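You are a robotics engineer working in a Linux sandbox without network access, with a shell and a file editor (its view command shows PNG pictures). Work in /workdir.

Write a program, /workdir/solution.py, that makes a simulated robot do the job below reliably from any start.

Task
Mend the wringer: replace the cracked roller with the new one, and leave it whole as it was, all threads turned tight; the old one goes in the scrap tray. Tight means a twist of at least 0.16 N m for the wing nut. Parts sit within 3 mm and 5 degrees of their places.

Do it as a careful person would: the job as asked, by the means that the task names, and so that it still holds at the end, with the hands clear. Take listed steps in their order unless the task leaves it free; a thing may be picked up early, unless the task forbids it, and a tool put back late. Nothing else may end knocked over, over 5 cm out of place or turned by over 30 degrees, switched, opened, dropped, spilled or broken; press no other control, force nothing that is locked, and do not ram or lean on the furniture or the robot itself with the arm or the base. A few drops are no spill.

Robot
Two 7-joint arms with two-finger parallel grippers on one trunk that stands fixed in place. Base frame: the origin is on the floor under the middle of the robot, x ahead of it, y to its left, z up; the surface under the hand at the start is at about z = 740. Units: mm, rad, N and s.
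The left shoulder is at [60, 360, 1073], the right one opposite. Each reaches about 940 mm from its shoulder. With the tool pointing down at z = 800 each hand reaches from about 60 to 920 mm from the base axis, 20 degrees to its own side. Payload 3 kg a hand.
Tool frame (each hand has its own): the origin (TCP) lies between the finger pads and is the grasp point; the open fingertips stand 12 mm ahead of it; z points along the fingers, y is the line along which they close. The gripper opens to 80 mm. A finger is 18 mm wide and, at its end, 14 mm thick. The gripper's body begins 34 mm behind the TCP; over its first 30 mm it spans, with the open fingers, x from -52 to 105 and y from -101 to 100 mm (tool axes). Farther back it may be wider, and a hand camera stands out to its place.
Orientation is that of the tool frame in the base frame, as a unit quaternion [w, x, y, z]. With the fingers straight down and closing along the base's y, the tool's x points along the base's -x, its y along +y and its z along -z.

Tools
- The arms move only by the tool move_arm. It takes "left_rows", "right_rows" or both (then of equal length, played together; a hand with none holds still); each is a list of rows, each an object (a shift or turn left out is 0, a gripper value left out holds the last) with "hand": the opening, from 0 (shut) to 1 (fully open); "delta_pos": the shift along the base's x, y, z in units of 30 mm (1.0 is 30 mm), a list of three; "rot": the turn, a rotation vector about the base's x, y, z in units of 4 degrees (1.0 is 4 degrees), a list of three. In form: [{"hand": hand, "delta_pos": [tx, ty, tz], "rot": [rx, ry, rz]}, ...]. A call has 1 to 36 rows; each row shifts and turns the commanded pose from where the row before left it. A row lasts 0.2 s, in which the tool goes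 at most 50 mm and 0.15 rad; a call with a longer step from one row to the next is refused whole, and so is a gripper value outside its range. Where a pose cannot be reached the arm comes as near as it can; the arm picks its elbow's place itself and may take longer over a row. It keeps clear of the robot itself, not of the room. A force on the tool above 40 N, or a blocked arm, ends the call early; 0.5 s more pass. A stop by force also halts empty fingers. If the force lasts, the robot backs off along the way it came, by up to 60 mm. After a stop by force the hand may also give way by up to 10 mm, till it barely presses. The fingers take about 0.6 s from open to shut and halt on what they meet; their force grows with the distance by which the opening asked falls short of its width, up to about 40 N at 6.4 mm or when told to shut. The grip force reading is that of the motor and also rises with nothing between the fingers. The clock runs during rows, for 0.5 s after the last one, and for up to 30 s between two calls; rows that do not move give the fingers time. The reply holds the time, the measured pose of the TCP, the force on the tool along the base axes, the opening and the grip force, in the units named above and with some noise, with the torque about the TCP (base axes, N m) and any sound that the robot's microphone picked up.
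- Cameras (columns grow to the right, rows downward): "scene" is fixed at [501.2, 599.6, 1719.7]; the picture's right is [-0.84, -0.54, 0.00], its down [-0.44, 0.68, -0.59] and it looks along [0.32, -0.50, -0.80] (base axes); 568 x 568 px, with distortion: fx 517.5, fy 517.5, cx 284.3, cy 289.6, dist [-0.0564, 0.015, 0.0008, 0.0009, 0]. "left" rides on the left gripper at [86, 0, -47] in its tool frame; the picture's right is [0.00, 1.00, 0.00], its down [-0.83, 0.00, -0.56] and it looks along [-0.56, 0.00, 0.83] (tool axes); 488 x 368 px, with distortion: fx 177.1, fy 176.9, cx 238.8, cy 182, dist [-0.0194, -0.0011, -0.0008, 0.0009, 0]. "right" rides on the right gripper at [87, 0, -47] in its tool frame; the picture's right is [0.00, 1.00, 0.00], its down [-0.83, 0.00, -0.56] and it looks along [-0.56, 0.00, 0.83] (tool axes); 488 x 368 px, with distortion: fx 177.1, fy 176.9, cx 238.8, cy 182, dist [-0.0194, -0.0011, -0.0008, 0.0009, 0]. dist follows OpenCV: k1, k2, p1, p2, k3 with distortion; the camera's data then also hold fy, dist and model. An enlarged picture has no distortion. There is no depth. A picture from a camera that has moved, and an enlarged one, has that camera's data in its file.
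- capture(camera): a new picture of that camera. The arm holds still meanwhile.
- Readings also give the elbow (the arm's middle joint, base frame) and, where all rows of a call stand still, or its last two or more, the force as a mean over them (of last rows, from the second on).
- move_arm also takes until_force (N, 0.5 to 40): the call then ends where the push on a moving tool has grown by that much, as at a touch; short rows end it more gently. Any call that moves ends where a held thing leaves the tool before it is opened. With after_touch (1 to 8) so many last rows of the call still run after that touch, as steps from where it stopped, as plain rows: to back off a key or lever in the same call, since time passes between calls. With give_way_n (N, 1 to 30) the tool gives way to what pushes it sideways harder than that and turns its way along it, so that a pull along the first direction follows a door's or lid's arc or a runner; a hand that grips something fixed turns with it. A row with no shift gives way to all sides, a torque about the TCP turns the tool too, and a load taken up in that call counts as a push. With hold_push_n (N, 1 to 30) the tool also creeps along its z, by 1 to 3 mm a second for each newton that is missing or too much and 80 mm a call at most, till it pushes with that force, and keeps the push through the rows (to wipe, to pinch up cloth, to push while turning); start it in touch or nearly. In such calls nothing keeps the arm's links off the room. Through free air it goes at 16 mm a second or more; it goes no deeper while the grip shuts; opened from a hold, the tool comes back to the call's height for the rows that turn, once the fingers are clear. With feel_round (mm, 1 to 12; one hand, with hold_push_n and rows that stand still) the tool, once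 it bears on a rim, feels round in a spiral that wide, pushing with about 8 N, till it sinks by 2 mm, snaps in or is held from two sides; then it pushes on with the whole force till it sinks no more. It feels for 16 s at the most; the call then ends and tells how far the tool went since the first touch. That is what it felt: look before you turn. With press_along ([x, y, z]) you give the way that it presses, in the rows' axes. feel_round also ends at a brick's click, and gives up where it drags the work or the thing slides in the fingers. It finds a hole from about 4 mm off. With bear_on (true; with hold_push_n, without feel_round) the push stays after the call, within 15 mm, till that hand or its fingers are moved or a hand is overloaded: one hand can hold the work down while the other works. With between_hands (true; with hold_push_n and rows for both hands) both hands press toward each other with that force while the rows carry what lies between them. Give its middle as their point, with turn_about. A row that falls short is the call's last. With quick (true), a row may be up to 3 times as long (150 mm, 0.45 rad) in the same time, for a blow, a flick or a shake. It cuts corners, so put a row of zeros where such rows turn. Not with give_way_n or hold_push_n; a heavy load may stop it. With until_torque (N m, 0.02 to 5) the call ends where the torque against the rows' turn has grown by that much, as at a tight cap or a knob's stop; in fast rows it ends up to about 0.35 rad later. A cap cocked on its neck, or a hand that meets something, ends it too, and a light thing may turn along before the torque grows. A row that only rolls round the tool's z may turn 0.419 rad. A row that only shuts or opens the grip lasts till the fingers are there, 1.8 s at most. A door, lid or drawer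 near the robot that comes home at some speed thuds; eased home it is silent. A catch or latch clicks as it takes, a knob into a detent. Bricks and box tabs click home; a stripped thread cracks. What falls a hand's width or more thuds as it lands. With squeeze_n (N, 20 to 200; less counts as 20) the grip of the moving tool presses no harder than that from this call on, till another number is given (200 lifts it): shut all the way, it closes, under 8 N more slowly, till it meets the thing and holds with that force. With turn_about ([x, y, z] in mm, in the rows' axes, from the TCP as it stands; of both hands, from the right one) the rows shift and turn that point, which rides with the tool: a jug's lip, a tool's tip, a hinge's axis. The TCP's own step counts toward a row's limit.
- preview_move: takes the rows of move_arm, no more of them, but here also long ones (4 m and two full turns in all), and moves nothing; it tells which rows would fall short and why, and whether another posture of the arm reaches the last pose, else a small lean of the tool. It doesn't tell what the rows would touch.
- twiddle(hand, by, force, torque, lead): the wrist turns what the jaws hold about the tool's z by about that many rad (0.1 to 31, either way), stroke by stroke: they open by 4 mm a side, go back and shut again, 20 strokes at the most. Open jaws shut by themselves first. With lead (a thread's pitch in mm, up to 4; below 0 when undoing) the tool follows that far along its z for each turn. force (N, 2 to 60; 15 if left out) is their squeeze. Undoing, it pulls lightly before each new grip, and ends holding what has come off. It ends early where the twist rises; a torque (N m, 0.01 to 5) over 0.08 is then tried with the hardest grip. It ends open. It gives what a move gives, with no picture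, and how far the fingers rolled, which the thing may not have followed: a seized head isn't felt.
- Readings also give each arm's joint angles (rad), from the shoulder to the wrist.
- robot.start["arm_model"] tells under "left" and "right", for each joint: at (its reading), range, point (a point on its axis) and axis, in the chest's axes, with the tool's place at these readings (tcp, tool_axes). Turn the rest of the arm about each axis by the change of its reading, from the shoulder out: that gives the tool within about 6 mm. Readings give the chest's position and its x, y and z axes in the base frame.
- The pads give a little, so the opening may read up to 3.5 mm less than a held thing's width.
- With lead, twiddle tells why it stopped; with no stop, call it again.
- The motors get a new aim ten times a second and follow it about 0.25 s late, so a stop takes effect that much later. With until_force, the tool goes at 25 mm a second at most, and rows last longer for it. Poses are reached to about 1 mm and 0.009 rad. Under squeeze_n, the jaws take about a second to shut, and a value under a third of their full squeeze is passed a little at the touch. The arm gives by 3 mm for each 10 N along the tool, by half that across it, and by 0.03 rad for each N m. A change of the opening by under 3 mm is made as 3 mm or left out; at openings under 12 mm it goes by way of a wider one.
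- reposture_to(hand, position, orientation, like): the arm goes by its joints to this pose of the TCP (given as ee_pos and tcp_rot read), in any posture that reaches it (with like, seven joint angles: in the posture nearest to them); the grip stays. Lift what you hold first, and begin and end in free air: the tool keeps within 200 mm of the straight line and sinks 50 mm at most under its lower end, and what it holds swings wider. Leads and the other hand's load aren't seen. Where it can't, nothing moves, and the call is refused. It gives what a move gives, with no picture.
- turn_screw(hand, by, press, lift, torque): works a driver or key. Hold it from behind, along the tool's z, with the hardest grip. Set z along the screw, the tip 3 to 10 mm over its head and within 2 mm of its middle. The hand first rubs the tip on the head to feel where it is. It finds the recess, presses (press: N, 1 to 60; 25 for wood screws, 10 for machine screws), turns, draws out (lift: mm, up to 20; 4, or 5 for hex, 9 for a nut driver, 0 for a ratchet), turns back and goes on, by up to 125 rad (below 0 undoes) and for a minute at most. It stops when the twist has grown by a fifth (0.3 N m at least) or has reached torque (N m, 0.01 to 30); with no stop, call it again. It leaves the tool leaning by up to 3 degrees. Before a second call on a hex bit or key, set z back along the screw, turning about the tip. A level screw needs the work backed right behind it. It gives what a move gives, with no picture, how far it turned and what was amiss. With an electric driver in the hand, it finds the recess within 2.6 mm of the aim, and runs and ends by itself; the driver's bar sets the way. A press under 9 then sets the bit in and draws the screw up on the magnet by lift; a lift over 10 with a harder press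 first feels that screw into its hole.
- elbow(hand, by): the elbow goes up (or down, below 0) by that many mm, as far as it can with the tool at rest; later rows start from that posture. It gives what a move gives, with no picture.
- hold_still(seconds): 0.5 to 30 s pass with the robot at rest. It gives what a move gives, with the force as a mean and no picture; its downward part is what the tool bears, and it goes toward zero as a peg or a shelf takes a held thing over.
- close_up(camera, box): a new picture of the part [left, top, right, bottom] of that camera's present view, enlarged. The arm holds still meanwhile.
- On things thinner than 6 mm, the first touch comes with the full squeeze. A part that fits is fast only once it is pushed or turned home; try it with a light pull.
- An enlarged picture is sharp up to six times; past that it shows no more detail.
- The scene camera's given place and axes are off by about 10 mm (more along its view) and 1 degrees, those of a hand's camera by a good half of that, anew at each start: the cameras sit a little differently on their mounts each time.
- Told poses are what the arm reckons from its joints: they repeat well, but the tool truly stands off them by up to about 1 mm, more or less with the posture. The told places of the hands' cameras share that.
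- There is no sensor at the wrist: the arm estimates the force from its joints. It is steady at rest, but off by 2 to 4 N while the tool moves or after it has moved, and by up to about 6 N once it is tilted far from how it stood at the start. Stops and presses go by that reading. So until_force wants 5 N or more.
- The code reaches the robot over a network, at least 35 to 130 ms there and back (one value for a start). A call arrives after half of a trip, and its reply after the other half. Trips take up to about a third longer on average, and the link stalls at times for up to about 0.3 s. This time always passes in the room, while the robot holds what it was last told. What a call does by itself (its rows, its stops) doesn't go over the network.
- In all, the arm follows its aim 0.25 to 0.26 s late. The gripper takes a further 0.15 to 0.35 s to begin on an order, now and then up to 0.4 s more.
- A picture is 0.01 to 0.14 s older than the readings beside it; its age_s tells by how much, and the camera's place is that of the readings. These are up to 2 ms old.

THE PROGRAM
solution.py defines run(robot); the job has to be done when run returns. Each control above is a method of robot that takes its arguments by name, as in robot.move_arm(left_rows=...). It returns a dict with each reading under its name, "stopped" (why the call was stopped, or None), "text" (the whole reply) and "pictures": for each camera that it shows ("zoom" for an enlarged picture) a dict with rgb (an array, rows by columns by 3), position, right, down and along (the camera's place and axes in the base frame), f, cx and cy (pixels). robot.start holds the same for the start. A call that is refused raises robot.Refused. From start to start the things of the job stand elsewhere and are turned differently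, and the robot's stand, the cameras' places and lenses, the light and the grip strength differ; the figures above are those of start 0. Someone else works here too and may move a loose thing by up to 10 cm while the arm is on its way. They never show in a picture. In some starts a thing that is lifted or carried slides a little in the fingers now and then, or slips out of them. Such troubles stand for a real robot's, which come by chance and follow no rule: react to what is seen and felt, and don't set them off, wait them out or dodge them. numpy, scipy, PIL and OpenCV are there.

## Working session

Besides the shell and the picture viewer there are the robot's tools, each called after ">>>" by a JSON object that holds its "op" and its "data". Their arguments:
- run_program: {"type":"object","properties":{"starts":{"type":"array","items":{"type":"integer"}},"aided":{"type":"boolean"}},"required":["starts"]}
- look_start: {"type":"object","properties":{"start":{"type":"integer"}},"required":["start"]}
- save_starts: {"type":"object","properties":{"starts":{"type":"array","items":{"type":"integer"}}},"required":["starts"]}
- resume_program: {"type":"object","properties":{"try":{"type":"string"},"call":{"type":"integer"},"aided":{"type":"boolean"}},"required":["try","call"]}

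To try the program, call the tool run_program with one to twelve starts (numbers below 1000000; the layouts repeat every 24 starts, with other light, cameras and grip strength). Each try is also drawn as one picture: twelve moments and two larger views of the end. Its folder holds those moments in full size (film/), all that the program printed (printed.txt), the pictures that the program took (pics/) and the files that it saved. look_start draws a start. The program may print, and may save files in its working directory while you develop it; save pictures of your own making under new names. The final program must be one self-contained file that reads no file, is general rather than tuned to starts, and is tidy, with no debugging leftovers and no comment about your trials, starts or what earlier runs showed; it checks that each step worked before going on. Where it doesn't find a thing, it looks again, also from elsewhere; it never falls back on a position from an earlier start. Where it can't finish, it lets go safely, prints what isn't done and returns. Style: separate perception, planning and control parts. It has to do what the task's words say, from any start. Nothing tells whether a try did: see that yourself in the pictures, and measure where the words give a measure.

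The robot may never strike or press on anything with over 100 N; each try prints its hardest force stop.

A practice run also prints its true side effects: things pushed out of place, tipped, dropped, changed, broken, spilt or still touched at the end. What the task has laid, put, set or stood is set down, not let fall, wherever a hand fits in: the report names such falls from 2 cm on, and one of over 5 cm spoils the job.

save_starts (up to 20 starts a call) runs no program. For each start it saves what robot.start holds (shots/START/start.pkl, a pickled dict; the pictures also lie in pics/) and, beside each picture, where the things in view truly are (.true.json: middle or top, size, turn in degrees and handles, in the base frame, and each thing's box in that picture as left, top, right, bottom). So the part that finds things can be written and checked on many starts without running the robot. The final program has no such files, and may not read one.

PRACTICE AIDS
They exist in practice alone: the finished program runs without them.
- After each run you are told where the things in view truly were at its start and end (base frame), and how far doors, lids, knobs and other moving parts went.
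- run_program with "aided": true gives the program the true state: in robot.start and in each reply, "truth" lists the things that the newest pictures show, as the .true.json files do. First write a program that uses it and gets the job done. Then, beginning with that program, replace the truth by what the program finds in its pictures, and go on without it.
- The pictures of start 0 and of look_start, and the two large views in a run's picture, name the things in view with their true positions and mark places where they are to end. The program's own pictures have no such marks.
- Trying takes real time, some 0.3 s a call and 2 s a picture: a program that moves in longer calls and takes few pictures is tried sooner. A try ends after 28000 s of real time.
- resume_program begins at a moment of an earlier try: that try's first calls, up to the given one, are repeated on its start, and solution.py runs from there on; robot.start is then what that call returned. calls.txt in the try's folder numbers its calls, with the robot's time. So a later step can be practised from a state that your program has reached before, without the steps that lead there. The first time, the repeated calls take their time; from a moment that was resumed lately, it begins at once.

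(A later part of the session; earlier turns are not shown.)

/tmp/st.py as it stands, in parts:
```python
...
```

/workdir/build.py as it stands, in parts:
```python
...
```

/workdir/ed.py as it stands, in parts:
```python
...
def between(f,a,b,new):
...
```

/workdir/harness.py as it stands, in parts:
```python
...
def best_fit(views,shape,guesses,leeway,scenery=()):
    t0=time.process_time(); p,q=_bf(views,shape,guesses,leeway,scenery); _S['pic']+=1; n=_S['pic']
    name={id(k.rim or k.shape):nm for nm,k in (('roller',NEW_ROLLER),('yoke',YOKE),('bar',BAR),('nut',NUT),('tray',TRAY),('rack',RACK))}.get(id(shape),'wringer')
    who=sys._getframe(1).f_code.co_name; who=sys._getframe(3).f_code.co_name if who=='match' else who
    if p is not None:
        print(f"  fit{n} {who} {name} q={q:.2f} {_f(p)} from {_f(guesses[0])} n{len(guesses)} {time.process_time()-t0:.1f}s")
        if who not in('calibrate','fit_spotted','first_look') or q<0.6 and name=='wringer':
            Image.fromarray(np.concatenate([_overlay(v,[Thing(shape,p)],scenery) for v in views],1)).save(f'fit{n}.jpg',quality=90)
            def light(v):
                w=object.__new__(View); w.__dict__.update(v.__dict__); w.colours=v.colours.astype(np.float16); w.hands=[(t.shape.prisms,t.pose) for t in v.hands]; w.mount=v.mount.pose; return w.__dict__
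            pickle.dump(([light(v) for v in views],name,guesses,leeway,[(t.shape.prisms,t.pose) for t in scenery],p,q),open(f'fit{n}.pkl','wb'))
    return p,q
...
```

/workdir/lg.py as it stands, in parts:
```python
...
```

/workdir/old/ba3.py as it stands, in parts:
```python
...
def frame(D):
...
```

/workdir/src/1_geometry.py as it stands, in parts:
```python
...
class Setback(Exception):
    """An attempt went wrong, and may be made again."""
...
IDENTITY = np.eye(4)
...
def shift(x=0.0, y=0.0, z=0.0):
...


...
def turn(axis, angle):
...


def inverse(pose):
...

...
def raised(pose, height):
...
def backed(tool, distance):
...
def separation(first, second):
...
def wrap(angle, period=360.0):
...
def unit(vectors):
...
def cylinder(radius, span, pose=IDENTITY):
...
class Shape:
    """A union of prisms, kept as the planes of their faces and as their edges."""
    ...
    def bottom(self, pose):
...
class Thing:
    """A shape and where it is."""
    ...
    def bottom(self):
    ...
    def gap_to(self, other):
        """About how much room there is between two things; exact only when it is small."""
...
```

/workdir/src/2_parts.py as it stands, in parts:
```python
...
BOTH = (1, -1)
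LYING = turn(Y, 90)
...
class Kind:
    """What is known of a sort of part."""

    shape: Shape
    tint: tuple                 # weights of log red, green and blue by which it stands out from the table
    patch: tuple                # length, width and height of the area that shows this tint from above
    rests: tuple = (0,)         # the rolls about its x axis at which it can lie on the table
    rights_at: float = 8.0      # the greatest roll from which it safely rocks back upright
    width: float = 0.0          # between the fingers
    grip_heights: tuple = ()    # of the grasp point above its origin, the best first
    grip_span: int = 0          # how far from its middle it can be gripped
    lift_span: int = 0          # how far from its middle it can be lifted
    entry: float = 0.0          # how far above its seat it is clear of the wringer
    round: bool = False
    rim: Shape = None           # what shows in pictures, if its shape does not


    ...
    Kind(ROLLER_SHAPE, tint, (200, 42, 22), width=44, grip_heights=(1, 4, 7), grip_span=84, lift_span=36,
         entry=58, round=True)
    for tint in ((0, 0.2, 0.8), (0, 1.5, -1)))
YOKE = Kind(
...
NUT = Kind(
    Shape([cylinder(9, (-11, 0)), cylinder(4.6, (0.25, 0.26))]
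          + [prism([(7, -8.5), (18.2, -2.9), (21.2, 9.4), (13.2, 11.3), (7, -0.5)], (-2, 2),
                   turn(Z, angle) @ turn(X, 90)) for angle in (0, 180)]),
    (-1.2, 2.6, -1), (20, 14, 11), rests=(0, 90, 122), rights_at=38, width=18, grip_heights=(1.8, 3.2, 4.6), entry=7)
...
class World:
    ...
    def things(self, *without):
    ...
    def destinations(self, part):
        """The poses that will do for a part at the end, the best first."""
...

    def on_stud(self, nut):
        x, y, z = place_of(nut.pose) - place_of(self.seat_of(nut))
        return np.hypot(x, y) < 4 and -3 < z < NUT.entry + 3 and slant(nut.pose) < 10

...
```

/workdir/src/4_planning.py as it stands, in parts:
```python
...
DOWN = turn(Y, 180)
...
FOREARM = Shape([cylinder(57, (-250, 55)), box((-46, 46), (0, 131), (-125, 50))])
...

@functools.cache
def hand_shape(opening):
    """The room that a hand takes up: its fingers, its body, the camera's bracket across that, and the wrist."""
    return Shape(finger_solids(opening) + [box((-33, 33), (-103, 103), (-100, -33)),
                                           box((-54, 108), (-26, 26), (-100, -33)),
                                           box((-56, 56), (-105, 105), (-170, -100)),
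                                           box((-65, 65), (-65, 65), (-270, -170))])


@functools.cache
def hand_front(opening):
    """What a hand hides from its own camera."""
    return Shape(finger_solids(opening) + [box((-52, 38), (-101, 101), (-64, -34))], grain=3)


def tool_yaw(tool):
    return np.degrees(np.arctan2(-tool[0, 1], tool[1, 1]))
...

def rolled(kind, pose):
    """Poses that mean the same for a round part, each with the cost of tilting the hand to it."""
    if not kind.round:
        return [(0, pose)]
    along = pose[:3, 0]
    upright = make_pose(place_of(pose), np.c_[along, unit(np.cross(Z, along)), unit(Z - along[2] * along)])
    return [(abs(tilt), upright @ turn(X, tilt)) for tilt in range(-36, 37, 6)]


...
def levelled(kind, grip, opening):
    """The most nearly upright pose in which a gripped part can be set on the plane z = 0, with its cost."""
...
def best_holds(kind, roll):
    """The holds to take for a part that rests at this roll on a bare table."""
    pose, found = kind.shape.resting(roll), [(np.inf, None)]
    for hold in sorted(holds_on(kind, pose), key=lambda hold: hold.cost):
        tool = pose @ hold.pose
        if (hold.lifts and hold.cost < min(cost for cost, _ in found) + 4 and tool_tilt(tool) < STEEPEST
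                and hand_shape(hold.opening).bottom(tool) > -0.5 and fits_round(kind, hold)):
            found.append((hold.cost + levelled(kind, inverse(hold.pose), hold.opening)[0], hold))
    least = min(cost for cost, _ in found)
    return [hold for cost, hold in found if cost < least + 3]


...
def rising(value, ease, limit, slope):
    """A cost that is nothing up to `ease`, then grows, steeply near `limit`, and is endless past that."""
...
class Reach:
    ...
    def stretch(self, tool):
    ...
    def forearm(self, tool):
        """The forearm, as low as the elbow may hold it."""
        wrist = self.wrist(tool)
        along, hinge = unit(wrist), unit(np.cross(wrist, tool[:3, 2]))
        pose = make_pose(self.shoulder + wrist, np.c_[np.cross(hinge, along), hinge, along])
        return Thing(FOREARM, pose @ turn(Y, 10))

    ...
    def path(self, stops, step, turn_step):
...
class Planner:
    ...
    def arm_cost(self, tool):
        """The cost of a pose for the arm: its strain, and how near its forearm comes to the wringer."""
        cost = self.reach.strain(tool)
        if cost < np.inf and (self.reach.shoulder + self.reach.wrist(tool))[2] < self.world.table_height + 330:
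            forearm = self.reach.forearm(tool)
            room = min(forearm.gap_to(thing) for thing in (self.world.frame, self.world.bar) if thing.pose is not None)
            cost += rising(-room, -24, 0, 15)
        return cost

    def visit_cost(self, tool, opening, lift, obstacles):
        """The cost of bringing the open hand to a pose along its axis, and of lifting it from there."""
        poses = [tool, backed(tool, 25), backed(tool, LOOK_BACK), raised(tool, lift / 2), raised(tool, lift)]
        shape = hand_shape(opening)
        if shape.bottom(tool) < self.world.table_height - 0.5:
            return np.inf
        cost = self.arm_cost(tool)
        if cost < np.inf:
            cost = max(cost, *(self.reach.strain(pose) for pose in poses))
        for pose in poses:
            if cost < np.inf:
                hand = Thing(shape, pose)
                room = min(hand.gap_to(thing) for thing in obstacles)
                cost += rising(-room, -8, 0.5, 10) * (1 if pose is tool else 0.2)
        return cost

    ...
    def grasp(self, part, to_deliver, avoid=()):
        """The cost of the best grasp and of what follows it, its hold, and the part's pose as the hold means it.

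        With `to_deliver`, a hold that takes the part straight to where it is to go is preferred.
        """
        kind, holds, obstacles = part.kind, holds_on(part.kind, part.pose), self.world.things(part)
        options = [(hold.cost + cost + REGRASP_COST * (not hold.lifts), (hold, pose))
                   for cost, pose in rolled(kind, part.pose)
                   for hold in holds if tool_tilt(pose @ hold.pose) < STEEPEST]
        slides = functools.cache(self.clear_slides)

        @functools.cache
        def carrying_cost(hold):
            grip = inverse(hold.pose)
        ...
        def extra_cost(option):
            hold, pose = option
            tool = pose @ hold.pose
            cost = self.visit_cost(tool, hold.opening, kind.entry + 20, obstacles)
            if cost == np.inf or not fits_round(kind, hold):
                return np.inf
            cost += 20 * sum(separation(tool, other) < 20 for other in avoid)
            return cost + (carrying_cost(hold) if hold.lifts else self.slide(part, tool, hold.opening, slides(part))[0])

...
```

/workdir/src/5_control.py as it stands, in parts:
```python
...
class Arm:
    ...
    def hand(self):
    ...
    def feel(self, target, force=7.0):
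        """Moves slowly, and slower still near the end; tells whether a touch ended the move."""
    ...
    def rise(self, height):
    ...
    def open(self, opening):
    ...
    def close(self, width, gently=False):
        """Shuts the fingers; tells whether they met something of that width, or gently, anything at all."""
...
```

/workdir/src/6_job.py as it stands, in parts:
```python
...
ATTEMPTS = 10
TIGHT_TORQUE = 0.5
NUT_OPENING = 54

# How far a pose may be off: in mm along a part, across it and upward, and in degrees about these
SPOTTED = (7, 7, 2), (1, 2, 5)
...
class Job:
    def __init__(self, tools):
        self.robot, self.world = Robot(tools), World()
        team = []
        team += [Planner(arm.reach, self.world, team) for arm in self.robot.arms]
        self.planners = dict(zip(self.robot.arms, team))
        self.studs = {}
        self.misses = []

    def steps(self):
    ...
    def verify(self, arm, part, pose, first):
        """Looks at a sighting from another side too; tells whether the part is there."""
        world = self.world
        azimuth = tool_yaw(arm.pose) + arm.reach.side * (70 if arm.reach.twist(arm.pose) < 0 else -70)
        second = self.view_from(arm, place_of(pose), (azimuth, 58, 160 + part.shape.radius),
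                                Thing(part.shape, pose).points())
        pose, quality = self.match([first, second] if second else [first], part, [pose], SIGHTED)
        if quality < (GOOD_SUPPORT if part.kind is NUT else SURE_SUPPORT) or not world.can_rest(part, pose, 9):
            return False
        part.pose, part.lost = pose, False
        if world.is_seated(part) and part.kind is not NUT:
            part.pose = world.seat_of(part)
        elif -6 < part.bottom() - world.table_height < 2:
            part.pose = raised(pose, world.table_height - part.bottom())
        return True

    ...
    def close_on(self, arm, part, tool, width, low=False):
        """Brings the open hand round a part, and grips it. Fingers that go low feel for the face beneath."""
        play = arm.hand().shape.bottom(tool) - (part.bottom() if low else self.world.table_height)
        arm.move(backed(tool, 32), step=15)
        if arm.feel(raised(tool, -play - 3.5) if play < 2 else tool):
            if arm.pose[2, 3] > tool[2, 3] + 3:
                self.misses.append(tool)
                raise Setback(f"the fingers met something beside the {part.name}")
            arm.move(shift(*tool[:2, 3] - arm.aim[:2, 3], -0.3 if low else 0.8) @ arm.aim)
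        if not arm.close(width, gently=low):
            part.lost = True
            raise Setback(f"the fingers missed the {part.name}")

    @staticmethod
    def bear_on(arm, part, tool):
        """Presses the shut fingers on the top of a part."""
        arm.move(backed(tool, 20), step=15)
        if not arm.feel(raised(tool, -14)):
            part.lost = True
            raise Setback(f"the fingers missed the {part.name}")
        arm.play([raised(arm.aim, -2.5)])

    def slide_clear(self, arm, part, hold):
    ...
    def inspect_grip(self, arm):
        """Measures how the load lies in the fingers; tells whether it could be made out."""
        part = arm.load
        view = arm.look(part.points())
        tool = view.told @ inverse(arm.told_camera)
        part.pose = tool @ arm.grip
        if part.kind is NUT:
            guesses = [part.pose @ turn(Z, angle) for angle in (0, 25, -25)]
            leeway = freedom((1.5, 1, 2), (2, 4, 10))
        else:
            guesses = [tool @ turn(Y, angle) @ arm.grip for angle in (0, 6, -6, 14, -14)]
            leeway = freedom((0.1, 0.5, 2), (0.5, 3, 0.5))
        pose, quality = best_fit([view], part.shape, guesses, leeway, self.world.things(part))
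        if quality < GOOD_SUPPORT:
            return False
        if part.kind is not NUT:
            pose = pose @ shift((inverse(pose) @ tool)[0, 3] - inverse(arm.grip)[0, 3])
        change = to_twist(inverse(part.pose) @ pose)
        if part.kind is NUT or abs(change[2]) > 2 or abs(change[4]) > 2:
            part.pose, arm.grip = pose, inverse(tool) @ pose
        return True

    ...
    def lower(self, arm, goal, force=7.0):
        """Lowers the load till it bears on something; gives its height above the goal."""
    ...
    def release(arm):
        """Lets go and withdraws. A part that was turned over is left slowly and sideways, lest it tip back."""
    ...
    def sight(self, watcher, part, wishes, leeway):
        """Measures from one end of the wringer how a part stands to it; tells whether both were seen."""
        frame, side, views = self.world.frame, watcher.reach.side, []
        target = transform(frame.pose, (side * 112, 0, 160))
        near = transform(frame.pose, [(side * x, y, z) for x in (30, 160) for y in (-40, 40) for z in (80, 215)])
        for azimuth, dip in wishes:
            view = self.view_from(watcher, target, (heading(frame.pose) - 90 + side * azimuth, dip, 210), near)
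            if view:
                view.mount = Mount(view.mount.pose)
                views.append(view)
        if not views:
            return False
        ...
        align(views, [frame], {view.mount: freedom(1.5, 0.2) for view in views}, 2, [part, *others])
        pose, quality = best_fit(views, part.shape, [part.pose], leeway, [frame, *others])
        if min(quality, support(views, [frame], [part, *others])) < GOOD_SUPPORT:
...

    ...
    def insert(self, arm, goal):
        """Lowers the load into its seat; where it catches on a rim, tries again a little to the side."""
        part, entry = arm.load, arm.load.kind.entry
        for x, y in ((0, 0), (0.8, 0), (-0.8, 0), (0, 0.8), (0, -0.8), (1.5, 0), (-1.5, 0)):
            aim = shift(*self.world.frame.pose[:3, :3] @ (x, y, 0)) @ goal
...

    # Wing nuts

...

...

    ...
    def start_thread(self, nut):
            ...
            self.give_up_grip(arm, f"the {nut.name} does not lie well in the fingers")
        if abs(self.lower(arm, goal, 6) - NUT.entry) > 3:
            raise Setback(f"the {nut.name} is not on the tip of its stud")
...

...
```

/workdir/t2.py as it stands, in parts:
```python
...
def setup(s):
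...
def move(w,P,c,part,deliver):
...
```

View /workdir/v/a.png

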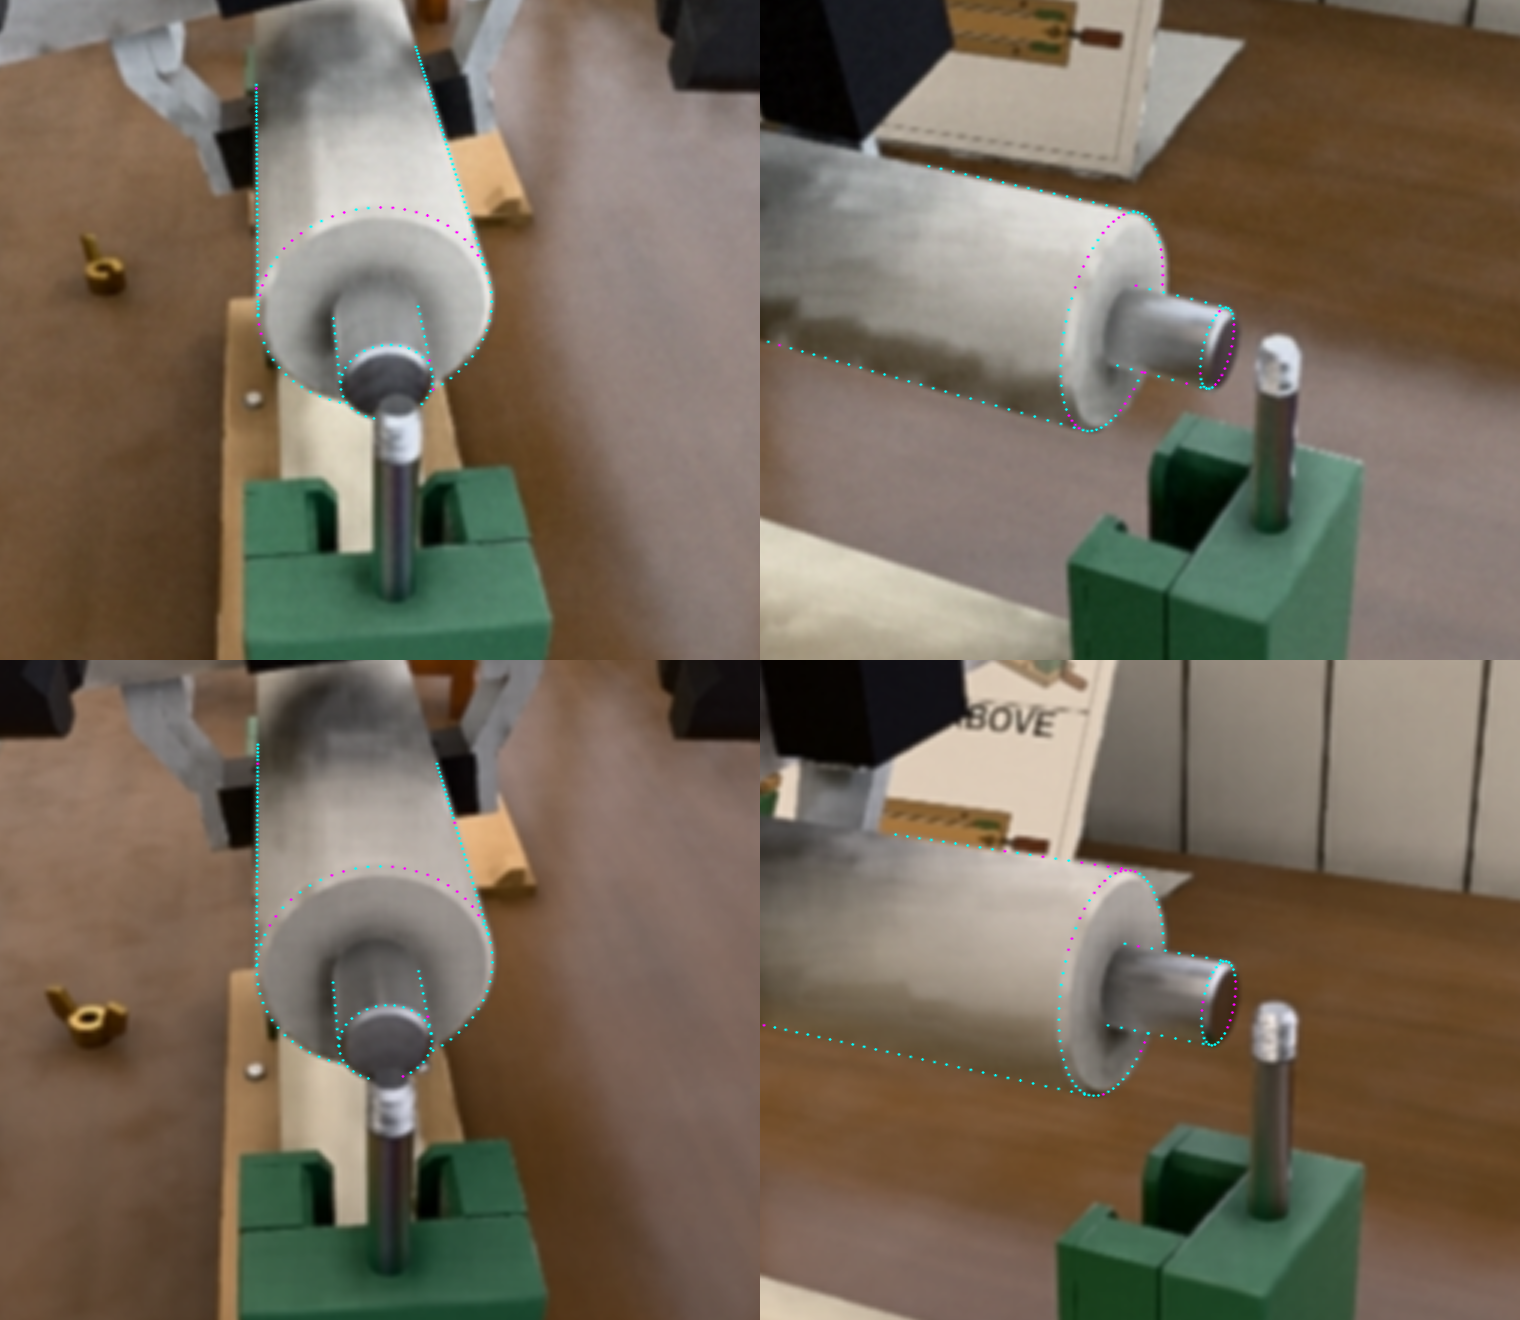

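```bash
cd /workdir; python3 /tmp/st.py | cut -c1-190 | tail -42
```

```text
025_start26 cal -0.6 -0.4
025_start27 cal +0.9 +0.3
025_start30 cal +0.0 -0.5
025_start31 cal -1.4 -1.2
026_start24 cal -0.6 -0.6 | ller wr n3 d+0.1 after-1.0 T-1 | yoke wr n2 d-0.5 after+0.7 T+0
026_start25 cal +0.6 +0.2
026_start26 cal -0.6 -0.2 | ller wr n1 d-3.3 after-1.0 T+0 | yoke wr n9 d+1.2 after+0.7
026_start27 cal +0.9 +0.2 | ller wr n1 d+2.0 after-0.5 T+0 | yoke wr n4 d-0.1 after-0.5 T+0 |  bar wl n1 d-0.3 after-0.2 T+0
026_start28 cal -0.6 -1.5 | ller wr n1 d-2.1 after-0.4 T-1 |  bar wl n1 d-1.9 after+0.7 T+1
026_start29 cal +0.4 +0.7 | ller wr n1 d+0.5 after-1.4 T-1 | yoke wr n1 d+0.0 after-0.1 T-1 |  bar wr n1 d+0.3 after+0.5 T+0
026_start30 cal +0.1 -0.5
026_start31 cal -1.6 -1.2
026_start32 cal +0.2 +1.5 | ller wr n14 d+3.0 after-1.2 T-1
026_start33 cal -1.6 -0.6
031_start74 cal +0.4 +0.7 | ller wr n1 d+1.1 after-1.5 | yoke wr n2 d+0.6 after+0.5 |  bar wr n2 d-0.3 after+0.8
031_start76 cal +0.0 -0.3 | ller wr n1 d-0.4 after-0.8 | yoke wr n1 d-1.1 after+0.2 |  bar wl n1 d-2.4 after+0.2
031_start82 cal -0.4 +0.4 | ller wr n1 d-1.4 after-0.5 | yoke wr n1 d+1.6 after+0.4 |  bar wr n1 d-0.6 after-0.1
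031_start83 cal -0.4 -0.4
031_start85 cal +0.1 -0.1 | ller wr n1 d+2.3 after-0.9 | yoke wr n1 d+1.0 after+0.1 |  bar wr n1 d-0.9 after-0.1
031_start87 cal -0.1 -0.9 | ller wr n1 d-1.0 after-0.7 | yoke wl n3 d-0.4 after+0.4 |  bar wr n1 d+0.6 after+0.5
031_start88 cal -0.4 +0.1 | ller wr n1 d-0.2 after-0.5 | yoke wl n1 d-0.8 after-0.1 |  bar wl n2 d-3.2 after+0.4
031_start90 cal +1.0 +0.1 | ller wr n1 d+0.6 after+0.1 | yoke wl n3 d+0.0 after-0.8 |  bar wl n1 d-0.4 after-0.3
031_start91 cal -0.9 -0.9 | ller wr n1 d-0.9 after+0.0 | yoke wl n1 d-1.4 after+0.3 |  bar wl n3 d-1.4 after-0.1
031_start92 cal +0.0 +0.5 | ller wr n1 d-0.7 after-3.5 | yoke wl n3 d-0.9 after-0.3 |  bar wl n1 d-1.4 after+0.3
031_start94 cal +0.5 +0.1 | ller wr n2 d-0.1 after-1.5 | yoke wl n3 d-0.6 after-0.8 |  bar wl n1 d+0.6 after+0.7
031_start95 cal +0.6 -1.2 | ller wr n1 d+0.5 after-1.9 | yoke wl n1 d+0.3 after+0.2 |  bar wl n2 d-2.5 after+0.5
034_start24 cal -0.7 -0.6
034_start29 cal +0.4 +0.5
034_start30 cal +0.0 -0.6
034_start83 cal -0.4 -0.4
037_start100 cal -0.4 +0.0 | ller wr n8 d+1.2 after+0.2 | yoke wr n1 d-0.4 after-0.2 |  bar wl n1 d-0.4 after-0.7
037_start101 cal -0.2 +0.5 | ller wr n1 d-3.0 after-1.1 | yoke wr n1 d+1.2 after+0.2 |  bar wr n4 d-0.7 after+0.4
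037_start102 cal -1.0 -0.3 | ller wr n1 d-0.7 after-2.0
037_start103 cal +0.7 +0.5 | ller wr n4 d+2.3 after-0.4 | yoke wl n1 d-1.9 after+0.0 |  bar wl n2 d-0.9 after+0.3
037_start104 cal -0.2 -0.6
037_start105 cal -0.2 -0.2 | ller wr n1 d-7.0 after+0.3 | yoke wl n1 d-0.8 after+0.3 |  bar wl n1 d-2.0 after+0.4
037_start106 cal -1.9 -0.7 | ller wr n15 d+0.5 after+1.2 | yoke wr n1 d-3.4 after-0.1 |  bar wr n1 d-1.3 after+0.1
037_start107 cal +0.2 -0.5 | ller wr n2 d-0.1 after-0.8 | yoke wr n1 d-2.8 after-0.2 |  bar wl n3 d-3.2 after-0.7
037_start96 cal +1.1 +0.2 | ller wr n1 d-0.3 after+0.0 | yoke wr n1 d-0.1 after+0.2 |  bar wl n1 d+0.6 after-0.2
037_start97 cal -1.2 -1.4 | ller wr n1 d+1.6 after-0.7 | yoke wl n1 d-1.4 after-0.2 |  bar wl n1 d-3.4 after+0.7
037_start98 cal +0.7 +0.0 | ller wr n1 d-1.4 after-1.6 | yoke wr n1 d+0.2 after+0.4 |  bar wr n1 d+2.0 after-0.4
037_start99 cal +0.2 -0.7 | ller wr n2 d+2.6 after+0.0 | yoke wr n1 d+0.2 after+0.2 |  bar wl n1 d+0.7 after-0.2
```

```bash
cd /workdir; cp -r src old/src_v5; cat > /tmp/e.py <<'E'
import sys; sys.path.insert(0,'/workdir'); from ed import *
# 1 forearm
sub('4','''        along, hinge = unit(wrist), unit(np.cross(wrist, tool[:3, 2]))
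''','''        along, hinge = unit(wrist), -self.side * unit(np.cross(wrist, tool[:3, 2]))
''')
sub('4','Thing(FOREARM, pose @ turn(Y, 10))','Thing(FOREARM, pose @ turn(Y, -self.side * 10))')
# 2 misses
sub('4','''            if cost == np.inf or not fits_round(kind, hold):
                return np.inf
            cost += 20 * sum(separation(tool, other) < 20 for other in avoid)
''','''            if cost < np.inf:
                cost += crowding(kind, hold) + 40 * sum(likeness(tool, other) for other in avoid)
            if cost == np.inf:
                return cost
''')
between('4','''@functools.cache
def fits_round''','def rolled(','''@functools.cache
def crowding(kind, hold):
    """The cost of how near the open hand comes to the part in a hold."""
    part = Thing(kind.shape, IDENTITY)
    if Thing(hand_front(round(hold.width + 6)), hold.pose).gap_to(part) < 1:
        return np.inf
    gap = Thing(hand_shape(hold.opening), hold.pose).gap_to(part)
    return 4 * max(9 - gap, 0) if gap >= 2 else np.inf


def likeness(tool, other):
    """From 1 for two poses with the same fingertips and wrist, to 0 for two that are well apart."""
    return max(1 - max(separation(backed(tool, back), backed(other, back)) for back in (0, 200)) / 80, 0)


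''')
sub('4','''                and hand_shape(hold.opening).bottom(tool) > -0.5 and fits_round(kind, hold)):
            found.append((hold.cost + levelled(kind, inverse(hold.pose), hold.opening)[0], hold))
''','''                and hand_shape(hold.opening).bottom(tool) > -0.5 and crowding(kind, hold) < np.inf):
            cost = hold.cost + crowding(kind, hold) + levelled(kind, inverse(hold.pose), hold.opening)[0]
            found.append((cost, hold))
''')
sub('4','''        With `to_deliver`, a hold that takes the part straight to where it is to go is preferred.
''','''        With `to_deliver`, a hold that takes the part straight to where it is to go is preferred.
        Tool poses like those in `avoid` are shunned.
''')
between('6','''        play = arm.hand().shape.bottom(tool)''','''    @staticmethod
    def bear_on''','''        play = arm.hand().shape.bottom(tool) - (part.bottom() if low else self.world.table_height)
        try:
            arm.move(backed(tool, 32), step=15)
            if arm.feel(raised(tool, -play - 3.5) if play < 2 else tool):
                if arm.pose[2, 3] > tool[2, 3] + 3:
                    raise Setback(f"the fingers met something beside the {part.name}")
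                arm.move(shift(*tool[:2, 3] - arm.aim[:2, 3], -0.3 if low else 0.8) @ arm.aim)
            if not arm.close(width, gently=low):
                raise Setback(f"the fingers missed the {part.name}")
        except Setback:
            part.lost = True
            self.misses.append(tool)
            raise

''')
# 3 snap
sub('6','''            part.pose = raised(pose, world.table_height - part.bottom())
''','''            part.pose = world.settled(part)
''')
sub('2','''    def on_stud(self, nut):''','''    def settled(self, part):
        """The pose of a part that lies on the table, rid of small errors in its roll and its height."""
        roll = np.degrees(np.arctan2(*part.pose[2, 1:3]))
        error = min((wrap(side * rest - roll) for rest in part.kind.rests for side in BOTH), key=abs)
        pose = part.pose @ turn(X, error) if abs(error) < 7 else part.pose
        return raised(pose, self.table_height - part.shape.bottom(pose))

    def on_stud(self, nut):''')
# 4 insertion
between('6','''        for x, y in ((0, 0), (0.8, 0)''','''    # Wing nuts''','''        for x, y in itertools.islice(self.nudges, len(NUDGES)):
            aim = shift(*self.world.frame.pose[:3, :3] @ (x, y, 0)) @ goal
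            arm.move(raised(aim, entry + 4) @ inverse(arm.grip), step=15)
            height = self.lower(arm, aim)
            if 2.5 < height < 0.3 * entry:
                height = self.lower(arm, aim, 10)
            if height < 2.5:
                return self.release(arm)
            arm.rise(entry + 6 - height)
            if height < entry - 8:
                raise Setback(f"the {part.name} has caught by one end")
        raise Setback(f"the {part.name} does not go in")

''')
sub('6','''NUT_OPENING = 54
''','''NUT_OPENING = 54
NUDGES = (0, 0), (1.1, 0), (-1.1, 0), (2.2, 0), (-2.2, 0), (0, 1), (0, -1)     # along the wringer and across it
''')
sub('6','''        self.studs = {}
        self.misses = []
''','''        self.studs = {}
        self.misses = self.nudges = None
''')
sub('6','''        self.misses = []
        for _ in range(ATTEMPTS)''','''        self.misses, self.nudges = [], itertools.cycle(NUDGES)
        for _ in range(ATTEMPTS)''')
sub('2','''         entry=58, round=True)
''','''         entry=58, round=True, rim=Shape([cylinder(22, (-98.7, 98.7), LYING), cylinder(8, (-121.3, 121.3), LYING)]))
''')
sub('2','# what shows in pictures, if its shape does not','# the edges that show in pictures, if not those of its shape')
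sub('6','best_fit([view], part.shape, guesses, leeway, self.world.things(part))','best_fit([view], part.outline, guesses, leeway, self.world.things(part))')
sub('6','best_fit(views, part.shape, [part.pose], leeway, [frame, *others])','best_fit(views, part.outline, [part.pose], leeway, [frame, *others])')
# 5
sub('6','- NUT.entry) > 3:','- NUT.entry) > 4:')
E
python3 /tmp/e.py && grep -n "fits_round" src/* *.py | grep -v solution; sed -i "s/name={id(k.rim or k.shape):nm for nm,k in (('roller',NEW_ROLLER),/name={id(k.rim or k.shape):nm for nm,k in (('roller',NEW_ROLLER),('roller',OLD_ROLLER),/" harness.py; python3 build.py; (python3 t2.py 0 1 2 3 4 5 6 7 8 9 10 11 > /tmp/t2a.txt 2>&1 & python3 t2.py 12 13 14 15 16 17 18 19 20 21 22 23 > /tmp/t2b.txt 2>&1; wait); cat /tmp/t2a.txt /tmp/t2b.txt
```

```text
2214 lines
0 K[ 14. 480.] l34(-70,528,90) r25(-94,-216,30) r66[o-11 t6](38,-516,15) l78[o1 t6](-142,0,90) | r36[o12 t12] l20[o12 t0] l22[o1 t6] r26[o-11 t6] l0 r0  35s
1 K[ 16. 480.] l34(-116,516,90) r28(88,-432,105) r41(40,-516,-15) l54(64,456,180) | r17[o12 t0] l9[o12 t0] l0 r0 l0 r0  35s
2 K[ 14. 480.] l30(-82,216,120) r36(-94,-204,30) l75(-154,-12,90) l64(14,480,165) | r31[o12 t24] l13[o12 t0] l9 l11 l0 r6  33s
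3 K[ 16. 480.] l21(-116,324,90) r20(-104,-264,60) r34(40,-468,30) l54(16,456,180) | r108[o-12 t0] l302[o-72 t6]~[-98. -17.]l7[o12 t0] l0 r0 l0 r0  42s
4 K[ 26. 480.] l19(-106,216,120) r25(-106,-384,75) r62[o-11 t6](38,-480,15) l76[o1 t6](-142,420,90) | r81[o23 t19] l44[o12 t0] l22[o1 t6] r26[o-11 t6] l0 r0  26s
5 K[ 28. 480.] l17(-116,240,90) r21(-92,-228,15) l55(52,480,165) l53(-152,0,90) | r15[o12 t6] l15[o12 t0] l0 l0 l0 r0  26s
6 K[ 14. 480.] l34(-70,528,90) r37(-94,-204,15) l73(-154,0,90) l66(26,468,-165) | r37[o12 t24] l13[o12 t0] l9 l11 l0 r6  41s
7 K[ 16. 480.] l25(-116,384,90) r21(-92,-228,15) r40(40,-516,15) r51(-116,-384,90) | r22[o12 t0] l15[o12 t0] r0 r0 l0 r0  21s
8 K[ 28. 480.] l19(-116,264,90) r30(76,-468,105) r54(28,-540,-15) l52(-140,468,90) | r7[o12 t0] l50[o-12 t0] l0 r0 l0 r0  26s
9 K[ 16. 480.] l32(-104,180,135) r22(-104,-228,30) r39(40,-528,15) r47(-116,-396,90) | r20[o24 t0] l15[o12 t0] r0 r0 l0 r0  41s
10 K[ 14. 480.] l37(-106,96,180) r35(-106,-444,90) l88(-154,-96,90) l80(14,528,165) | r31[o12 t24] l19[o12 t0] l9 l11 l0 r6  25s
11 K[ 16. 480.] l35(-20,528,180) r24(-92,-216,15) r46(40,-528,-0) l53(-152,0,90) | r7[o12 t0] l13[o12 t0] l0 r0 l0 r0  33s
12 K[ 14. 480.] l19(-106,216,120) r28(-94,-228,15) l73(-154,0,90) l59(-106,420,90) | r51[o12 t24] l37[o12 t18] l9 l11 l0 r6  30s
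13 K[ 16. 480.] l34(-68,528,90) r30(-92,-468,90) l60(-152,0,90) l62(76,456,180) | r26[o12 t18] l7[o12 t0] l2 l0 l0 r0  39s
14 K[ 16. 480.] l25(-116,384,90) r30(-92,-456,75) r39(40,-528,15) r59(52,-456,15) | r7[o12 t0] r70[o22 t13] r0 r0 l0 r0  24s
15 K[ 16. 480.] l23(-104,216,135) r21(-104,-252,60) r51(40,-528,-15) l53(-152,0,90) | r26[o12 t6] l7[o12 t0] l0 r12 l0 r0  23s
16 K[ 16. 480.] l20(-116,228,90) r22(-92,-228,15) r39(52,-528,15) r53(-152,0,90) | r7[o12 t0] l15[o12 t0] r0 r0 l0 r0  17s
17 K[ 16. 480.] l25(-116,384,90) r29(28,-456,90) r58(40,-528,-15) r53(-152,0,90) | r24[o24 t0] r28[o23 t6] r0 r0 l0 r0  25s
18 K[-104.  432.] l30(16,468,105) r30(-8,-468,105) r48(52,-528,15) l48(88,516,150) | r7[o12 t0] l15[o12 t0] l10 r0 l0 r0  24s
19 K[ 14. 480.] l40(-70,528,90) r30(-82,-468,105) r68(26,-528,15) r64(-142,0,90) | r13[o12 t6] l31[o12 t0] r9 r14[o1 t6] l6 r0  44s
20 K[ 16. 480.] l34(-116,516,90) r29(-104,-444,90) r38(40,-516,15) r53(-152,12,90) | r14[o12 t0] l26[o12 t0] r0 r0 l0 r0  37s
21 K[ 16. 480.] l21(-116,312,90) r25(-92,-216,15) r39(40,-528,15) r56(40,-456,15) | r7[o12 t0] l305[o-72 t6]~[-93. -37.]r9[o12 t0] r0 r0 l0 r0  32s
22 K[ 28. 480.] l20(-116,228,90) r31(-116,-468,90) r55(52,-540,-0) r53(-152,0,90) | r7[o12 t0] l18[o12 t0] r0 r0 l0 r0  20s
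23 K[ 28. 480.] l20(-116,228,90) r24(-104,-216,30) r44(40,-528,-15) r53(-152,0,90) | r7[o12 t0] l15[o12 t0] r0 r0 l0 r0  21s
```

```bash
cd /workdir; python3 lg.py 037_start104 6 6 | cut -c1-170 | head -14; python3 build.py resume=037_start104:6 stop=9
```

```text
STEP 6 fit the new roller call 259 t=463.8
 .260 t468 r n11 [559.9 -399.9 1090.1] y-0.0 F[0.3 -0.2 0.5] Tz-0.02 g56.4 j7=-0.07
 .261 t469 l n1 [559.5 400.1 1089.4] y0.2 F[0.7 0.2 -1.5] Tz0.14 g66.0 j7=-0.08
 .262 t475 l n27 [811.3 198.9 829.5] y-179.3 F[-0.3 -1.3 0.5] Tz0.11 g66.0 j7=-2.70
 fit50 confirm roller q=1.00 [839.7 199.9 762.7|0.8 p-0.3 r0.1] from [836.5 197.8 759.8|0.5 p0.0 r0.0] n2 0.2s
 .264 t477 l n4 [815. 200.1 795.7] y-179.3 F[-0.3 -1.6 -0.2] Tz0.10 g66.0 j7=-2.71
 .265 t480 l n13 [815.3 199.7 769.5] y-179.1 F[-0.8 -1.3 0.8] Tz0.24 g66.0 j7=-2.71 STOP13 force; the commanded pose now lies on the row's line, as far along as t
Setback (fit the new roller): the fingers met something beside the new roller.
 .266 t482 l n4 [815.8 199.6 813.9] y-179.1 F[0.4 -0.4 0.2] Tz0.21 g66.0 j7=-2.71
 .267 t484 l n4 [832.3 200. 833.4] y-179.1 F[0.3 0.5 0.6] Tz0.19 g66.0 j7=-2.69
 fit51 confirm roller q=0.98 [837.0 200.3 762.7|0.7 p0.7 r0.1] from [839.7 199.9 762.7|0.8 p-0.3 r0.0] n2 0.1s
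 .269 t486 l n4 [833.4 200.5 795.5] y-179.1 F[-0.7 0.4 0.4] Tz0.08 g66.0 j7=-2.68
 .270 t489 l n14 [839.9 202.9 769.9] y-178.9 F[-0.5 -0.1 0.8] Tz0.04 g66.0 j7=-2.69 STOP14 the arm was blocked
Setback (fit the new roller): STOP14 the arm was blocked.
resume at call 259
2214 lines
```

>>> {"op": "resume_program", "data": {"try": "037_start104", "call": 259}}

```text
start 104: the program ran to its end; ended at 644 s after 104 calls; force stops 0; side effects: none; picture: runs/039_start104/film.png
truly, at the start (base frame, mm): new roller middle [838.0, 200.0, 762.0], turned 1.0 degrees; bearing yoke middle [720.0, 0.0, 875.0], turned -90.0 degrees; pressure bar middle [720.0, 0.0, 906.0], turned -90.0 degrees; wing nut middle [720.0, 134.0, 926.0], turned -90.0 degrees; wing nut middle [720.0, -134.0, 926.0], turned -90.0 degrees; cracked roller middle [720.0, 0.0, 844.0], turned -90.0 degrees; scrap top [689.0, -325.0, 744.0], turned 11.0 degrees
truly, at the end (base frame, mm): new roller middle [721.0, 1.0, 844.0], turned -90.0 degrees; bearing yoke middle [720.0, 1.0, 875.0], turned -90.0 degrees; pressure bar middle [719.0, 1.0, 906.0], turned -90.0 degrees; wing nut middle [615.0, 209.0, 751.0], turned 105.0 degrees; wing nut middle [614.0, -189.0, 751.0], turned 0.0 degrees; cracked roller middle [689.0, -325.0, 766.0], turned -169.0 degrees; scrap top [689.0, -325.0, 744.0], turned 11.0 degrees; wringer crank middle [720.0, -18.0, 797.0], turned to -0.0 degrees (shut 0.0, open 360.0); scrap tray middle [689.0, -325.0, 752.0], turned 11.0 degrees
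truly, parts that move: wringer crank turns from 0 (shut) to 360 (open) degrees: 0 at the start, 0 to 0 on the way, -0 at the end
Setback (fit the new roller): the fingers met something beside the new roller.
The wringer is mended.
```

```bash
cd /workdir; python3 lg.py 039_start104 6 6 | cut -c1-170 | head -60; grep -n "wringer q\|CAL" runs/037_start104/log.txt | tail -3; cat t10.py | head -40
```

```text
STEP 6 fit the new roller call 259 t=464.1
 .260 t468 r n11 [560.1 -400.2 1090.7] y-0.1 F[0.9 -0.4 -0.9] Tz-0.01 g56.4 j7=-0.06
 .261 t470 l n1 [559.6 400. 1089.3] y0.2 F[0.2 -0.3 -2. ] Tz0.05 g66.0 j7=-0.08
 .262 t476 l n27 [823.5 205. 832.6] y-179.3 F[-0.1 -0.4 -0.8] Tz0.07 g66.0 j7=-2.77
 fit1 confirm roller q=1.00 [838.3 200.2 762.6|0.8 p-0.2 r-5.9] from [836.5 197.8 759.8|0.5 p0.0 r-6.0] n2 0.2s
 .264 t477 l n4 [825.3 204.7 797.5] y-179.2 F[0.3 -0.9 0.5] Tz0.08 g66.0 j7=-2.78
 .265 t480 l n13 [825.7 201.5 774.3] y-179.2 F[-0.2 0. 0.4] Tz0.14 g66.0 j7=-2.78 STOP12 force; the commanded pose now lies on the row's line, as far along as t
Setback (fit the new roller): the fingers met something beside the new roller.
 .266 t482 l n5 [825.7 205.4 818.8] y-179.2 F[0.3 0.6 -0.1] Tz0.14 g66.0 j7=-2.78
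 preview ['stopped', 'every row is in reach', 'pictures'] every row is in reach
 .268 t488 l n27 [763.6 196.6 979.8] y-0.0 F[-1.1 -1.3 0. ] Tz0.05 g66.0 j7=0.23
 fit2 sightings roller q=0.99 [835.7 199.7 764.2|0.8 p-0.8 r0.0] from [846.3 200.2 761.6|0.0 p0.0 r0.0] n1 0.1s
 fit3 sightings roller q=0.26 [1132.3 104.8 758.8|2.6 p5.6 r0.4] from [1150.3 96.2 761.6|14.4 p0.0 r0.0] n1 0.1s
 fit4 sightings roller q=0.46 [1100.7 60.9 761.3|117.9 p7.6 r1.3] from [1090.3 72.2 761.6|137.2 p0.0 r0.0] n1 0.1s
 fit5 sightings roller q=0.57 [1025.7 238.3 763.6|109.3 p-0.1 r0.0] from [1022.3 220.2 761.6|108.3 p0.0 r0.0] n1 0.1s
 .275 t493 l n13 [807.6 267.9 955.4] y-70.1 F[-1.1 -0.1 -0.1] Tz0.14 g66.0 j7=-1.01
 fit6 <genexpr> roller q=0.91 [836.6 199.8 761.9|0.8 p-0.0 r5.6] from [835.7 199.7 764.2|0.8 p-0.8 r0.0] n1 0.1s
 .277 t498 l n13 [825.5 198.9 838.3] y0.6 F[-0.9 -0.4 -0.1] Tz0.14 g66.0 j7=0.23
 fit7 confirm roller q=1.00 [836.7 199.9 762.4|0.8 p-0.4 r-0.0] from [836.6 199.8 761.6|0.8 p-0.0 r0.0] n2 0.2s
 .279 t500 l n4 [825.2 199.4 801.4] y0.6 F[-0.4 -0.6 0.6] Tz0.17 g66.0 j7=0.22
 .280 t503 l n13 [825.7 199.5 770.1] y0.6 F[0.1 -0.1 0.1] Tz0.15 g66.0 j7=0.22
 .281 t505 l n1 [825.5 199.9 769.9] y0.7 F[-1.1 0.3 0.5] Tz0.13 g43.5 j7=0.23
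 .282 t508 l n12 [825.3 199.8 794.1] y0.7 F[-0.3 -0.3 -4.7] Tz0.10 g43.5 j7=0.23
 fit8 inspect_grip roller q=0.95 [835.9 200.0 786.4|0.7 p-0.1 r-0.1] from [835.9 200.2 786.4|0.8 p-0.4 r-0.1] n5 0.5s
 .284 t514 l n20 [719.8 11. 926.9] y-90.0 F[-1.5 0.3 -4.6] Tz0.12 g43.5 j7=-0.96
 fit9 inspect_grip roller q=0.99 [719.2 -0.6 919.9|-89.9 p0.5 r0.2] from [719.4 -0.6 919.9|-89.9 p0.2 r0.2] n5 0.5s
 .286 t515 l n2 [719.8 11. 926.9] y-90.0 F[-1.4 0.3 -4.7] Tz0.11 g43.5 j7=-0.96
 .288 t519 r n17 [715.9 -174.1 1004.9] y84.9 F[0. -0.1 0.6] Tz0.04 g56.4 j7=-1.37
 .291 t522 r n12 [590.9 -173.9 1052.6] y24.7 F[0.1 0. -0.7] Tz-0.02 g56.4 j7=-0.16
 fit10 sight roller q=0.79 [719.5 -2.3 919.1|-90.0 p0.3 r0.1] from [719.8 -0.2 919.5|-89.9 p0.1 r0.1] n1 0.1s
 .293 t524 l n2 [720.7 13.5 913.2] y-90.5 F[-1.3 -1.4 -4.2] Tz0.10 g43.5 j7=-0.97
 .294 t529 l n23 [720.2 13.3 851.8] y-90.5 F[0. -0.5 -2.9] Tz-0.01 g43.5 j7=-0.96 STOP22 force; the commanded pose now lies on the row's line, as far along as t
 .295 t530 l n1 [720.3 13.3 852.1] y-90.0 F[0.3 -1.1 -0.7] Tz0.06 g56.4 j7=-0.95
 .296 t532 l n6 [719.6 13.3 922.1] y-90.0 F[0. -0.9 -0.6] Tz0.05 g56.4 j7=-0.96
 .298 t533 r n4 [590.8 -173.8 1052.6] y24.7 F[-1. -1.4 -0.5] Tz0.06 g56.4 j7=-0.16
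 .301 t536 r n12 [715.8 -174.8 1005.3] y84.8 F[1.1 -0.1 -0.2] Tz0.04 g56.4 j7=-1.38
 fit11 sight roller q=0.94 [720.1 1.6 844.4|-90.0 p-0.1 r0.0] from [719.9 -0.1 843.9|-90.4 p-0.1 r0.1] n1 0.1s
 done [720.1 1.6 844.4|-90.0 p-0.1 r0.0] truth []
32:  fit13 calibrate wringer q=0.89 [722.1 -0.6 732.2|90.1 p-0.3 r-0.2] from [719.4 -0.2 739.5|90.0 p-0.0 r0.0] n1 0.4s
33:  fit14 calibrate wringer q=0.89 [718.3 1.2 732.5|90.1 p-0.2 r0.1] from [719.4 -0.2 739.5|90.0 p-0.0 r0.0] n1 0.5s
34:CAL q=0.89 [719.5 -0.6 739.7|89.8 p-0.0 r0.1] [2.94, 2.6, -6.52, -0.2, -0.21, 0.23]
exec(open('/workdir/t2.py').read())
st=pickle.load(open('runs/037_start104/state6.pkl','rb')); s=st['start']; m=s['arm_model']['left']
def fk(m,q,chest=np.array(s['chest position'])):
    T=np.eye(4); out=[]
    for a,p,ax,qq in zip(m['at'],m['point'],m['axis'],q):
        p=np.array(p,float);ax=np.array(ax,float); out.append((transform(T,p)+chest,T[:3,:3]@ax))
        T=T@shift(*p)@turn(ax,np.degrees(qq-a))@shift(*-p)
    return out,transform(T,m['tcp'])+chest,T[:3,:3]@np.array(m['tool_axes']).T
q=[-0.049, 1.241, 0.459, 0.967, -0.571, 0.929, -2.697]
o,tcp,R=fk(m,q)
for x in o: print(x)
print(tcp,R)
w,P,c=setup(8); tool=make_pose(tcp,R); f=P['l'].reach.forearm(tool); print(f.pose,f.gap_to(w.frame))
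stud=np.array([720,134,922.]); print('model',transform(inverse(f.pose),stud))
z=o[4][1]; y=o[5][1]; print(z,y)
F5=make_pose(o[5][0],np.c_[np.cross(y,z),y,z]); print('true',transform(inverse(F5),stud), transform(inverse(F5),o[4][0]))
```

```bash
cd /workdir; sed -n 262,268p runs/039_start104/calls.txt | cut -c1-400; ls runs/039_start104 runs/039_start104/pics | head -40; python3 t10.py
```

```text
262 475.6 s move_arm
263 475.7 s close_up
264 477.4 s move_arm
265 480.4 s move_arm
266 482.2 s move_arm
267 482.3 s preview_move
268 488.3 s move_arm
runs/039_start104:
calls.txt
film
film.png
fit1.jpg
fit1.pkl
fit10.jpg
fit10.pkl
fit11.jpg
fit11.pkl
fit12.jpg
fit12.pkl
fit13.jpg
fit13.pkl
fit14.jpg
fit14.pkl
fit15.jpg
fit15.pkl
fit16.jpg
fit16.pkl
fit17.jpg
fit17.pkl
fit18.jpg
fit18.pkl
fit19.jpg
fit19.pkl
fit2.jpg
fit2.pkl
fit20.jpg
fit20.pkl
fit21.jpg
fit21.pkl
fit3.jpg
fit3.pkl
fit4.jpg
fit4.pkl
fit5.jpg
fit5.pkl
fit6.jpg
fit6.pkl
(array([  60. ,  360. , 1072.9]), array([ 0.,  0., -1.]))
(array([  60. ,  360. , 1072.9]), array([-0.05,  1.  ,  0.  ]))
(array([ 358.57,  374.68, 1175.2 ]), array([-0.94, -0.05, -0.32]))
(array([ 384.29,  339.32, 1105.29]), array([ 0.1 ,  0.9 , -0.42]))
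(array([738.47, 237.25, 969.52]), array([-0.79,  0.33,  0.51]))
(array([738.47, 237.25, 969.52]), array([0.41, 0.91, 0.05]))
(array([830.24, 201.7 , 871.99]), array([-0.11, -0.01,  0.99]))
[841.48 202.28 772.63] [[ 0.99  0.02  0.11]
 [ 0.02 -1.    0.01]
 [ 0.11 -0.   -0.99]]
[[  0.31  -0.21   0.93 732.64]
 [ -0.09  -0.98  -0.19 219.62]
 [  0.95  -0.03  -0.32 968.7 ]
 [  0.     0.     0.     1.  ]] -6.535418456870332
model [-40.08  87.7   19.32]
[-0.79  0.33  0.51] [0.41 0.91 0.05]
true [ -23.1  -104.1   -43.48] [ 0.  0. -0.]
```

```bash
cd /workdir; cat > /tmp/f.py <<'E'
exec(open('/workdir/t2.py').read())
w,P,c=setup(8)
for p in w.built_in[:4]: p.pose=None
w.old_roller.pose=w.destinations(w.old_roller)[0]
r=w.new_roller; pl=P['l']
for tilt in (-36,-24,-12,-6,0,6,12,24,36):
    out=f'{tilt:4d} '
    for off,h,lean in ((-12,1,0),(-12,7,0),(-24,7,0),(0,7,0),(24,7,0),(-24,7,12),(-24,7,-12),(-24,7,18),(-24,7,-18)):
        tool=r.pose@turn(X,tilt)@shift(off,0,h)@turn(Y,lean)@DOWN
        out+=f'{pl.reach.forearm(tool).gap_to(w.frame):5.0f}/{pl.reach.stretch(tool):.0f} '
    print(out)
E
python3 /tmp/f.py
```

```text
 -36    31/692    35/691    34/679    35/702    45/726    44/720    28/644    61/743    24/630 
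 -24    30/692    30/690    30/679    30/702    35/726    34/720    10/644    53/742    18/630 
 -12    15/695    21/694    17/682    25/706    31/729    30/724    10/647    42/746    12/633 
  -6     7/698    12/697     8/685    16/709    24/732    30/727     7/650    36/749    11/635 
   0    -0/702     6/701     2/690     9/713    17/736    31/732     4/654    33/754     8/639 
   6    -5/707     1/706    -3/695     4/718    10/741    26/737    -1/658    32/759     4/643 
  12    -8/713    -3/712    -5/701     0/724     6/747    22/743    -9/664    30/765     0/648 
  24    -9/727    -4/727    -7/715    -2/738     2/760    17/758   -20/677    25/779    -9/660 
  36   -15/743    -9/744   -10/733    -8/755    -3/777     7/775   -32/693    14/796   -18/676 
```

```bash
cd /workdir; python3 - <<'E'
import sys; sys.path.insert(0,'/workdir'); from ed import *
sub('4','cost += rising(-room, -24, 0, 15)','cost += rising(-room, -30, 0, 50)')
E
python3 t2.py 8 3 & python3 t2.py 21 4; wait; python3 build.py resume=037_start104:6 stop=7
```

```text
8 K[ 28. 480.] l19(-116,264,90) r30(76,-468,105) r54(28,-540,-15) l52(-140,468,90) | r7[o12 t0] l76[o-12 t6] l0 r0 l0 r0  26s
21 K[ 16. 480.] l21(-116,312,90) r25(-92,-216,15) r39(40,-528,15) r56(40,-456,15) | r7[o12 t0] l305[o-72 t6]~[-93. -37.]r9[o12 t0] r0 r0 l0 r0  32s
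4 K[ 26. 480.] l19(-106,216,120) r25(-106,-384,75) r62[o-11 t6](38,-480,15) l76[o1 t6](-142,420,90) | r85[o23 t19] l44[o12 t0] l22[o1 t6] r26[o-11 t6] l0 r0  24s
3 K[ 16. 480.] l21(-116,324,90) r20(-104,-264,60) r34(40,-468,30) l54(16,456,180) | r131[o-12 t0] l302[o-72 t6]~[-98. -17.]l7[o12 t0] l0 r0 l0 r0  38s
resume at call 259
2214 lines
```

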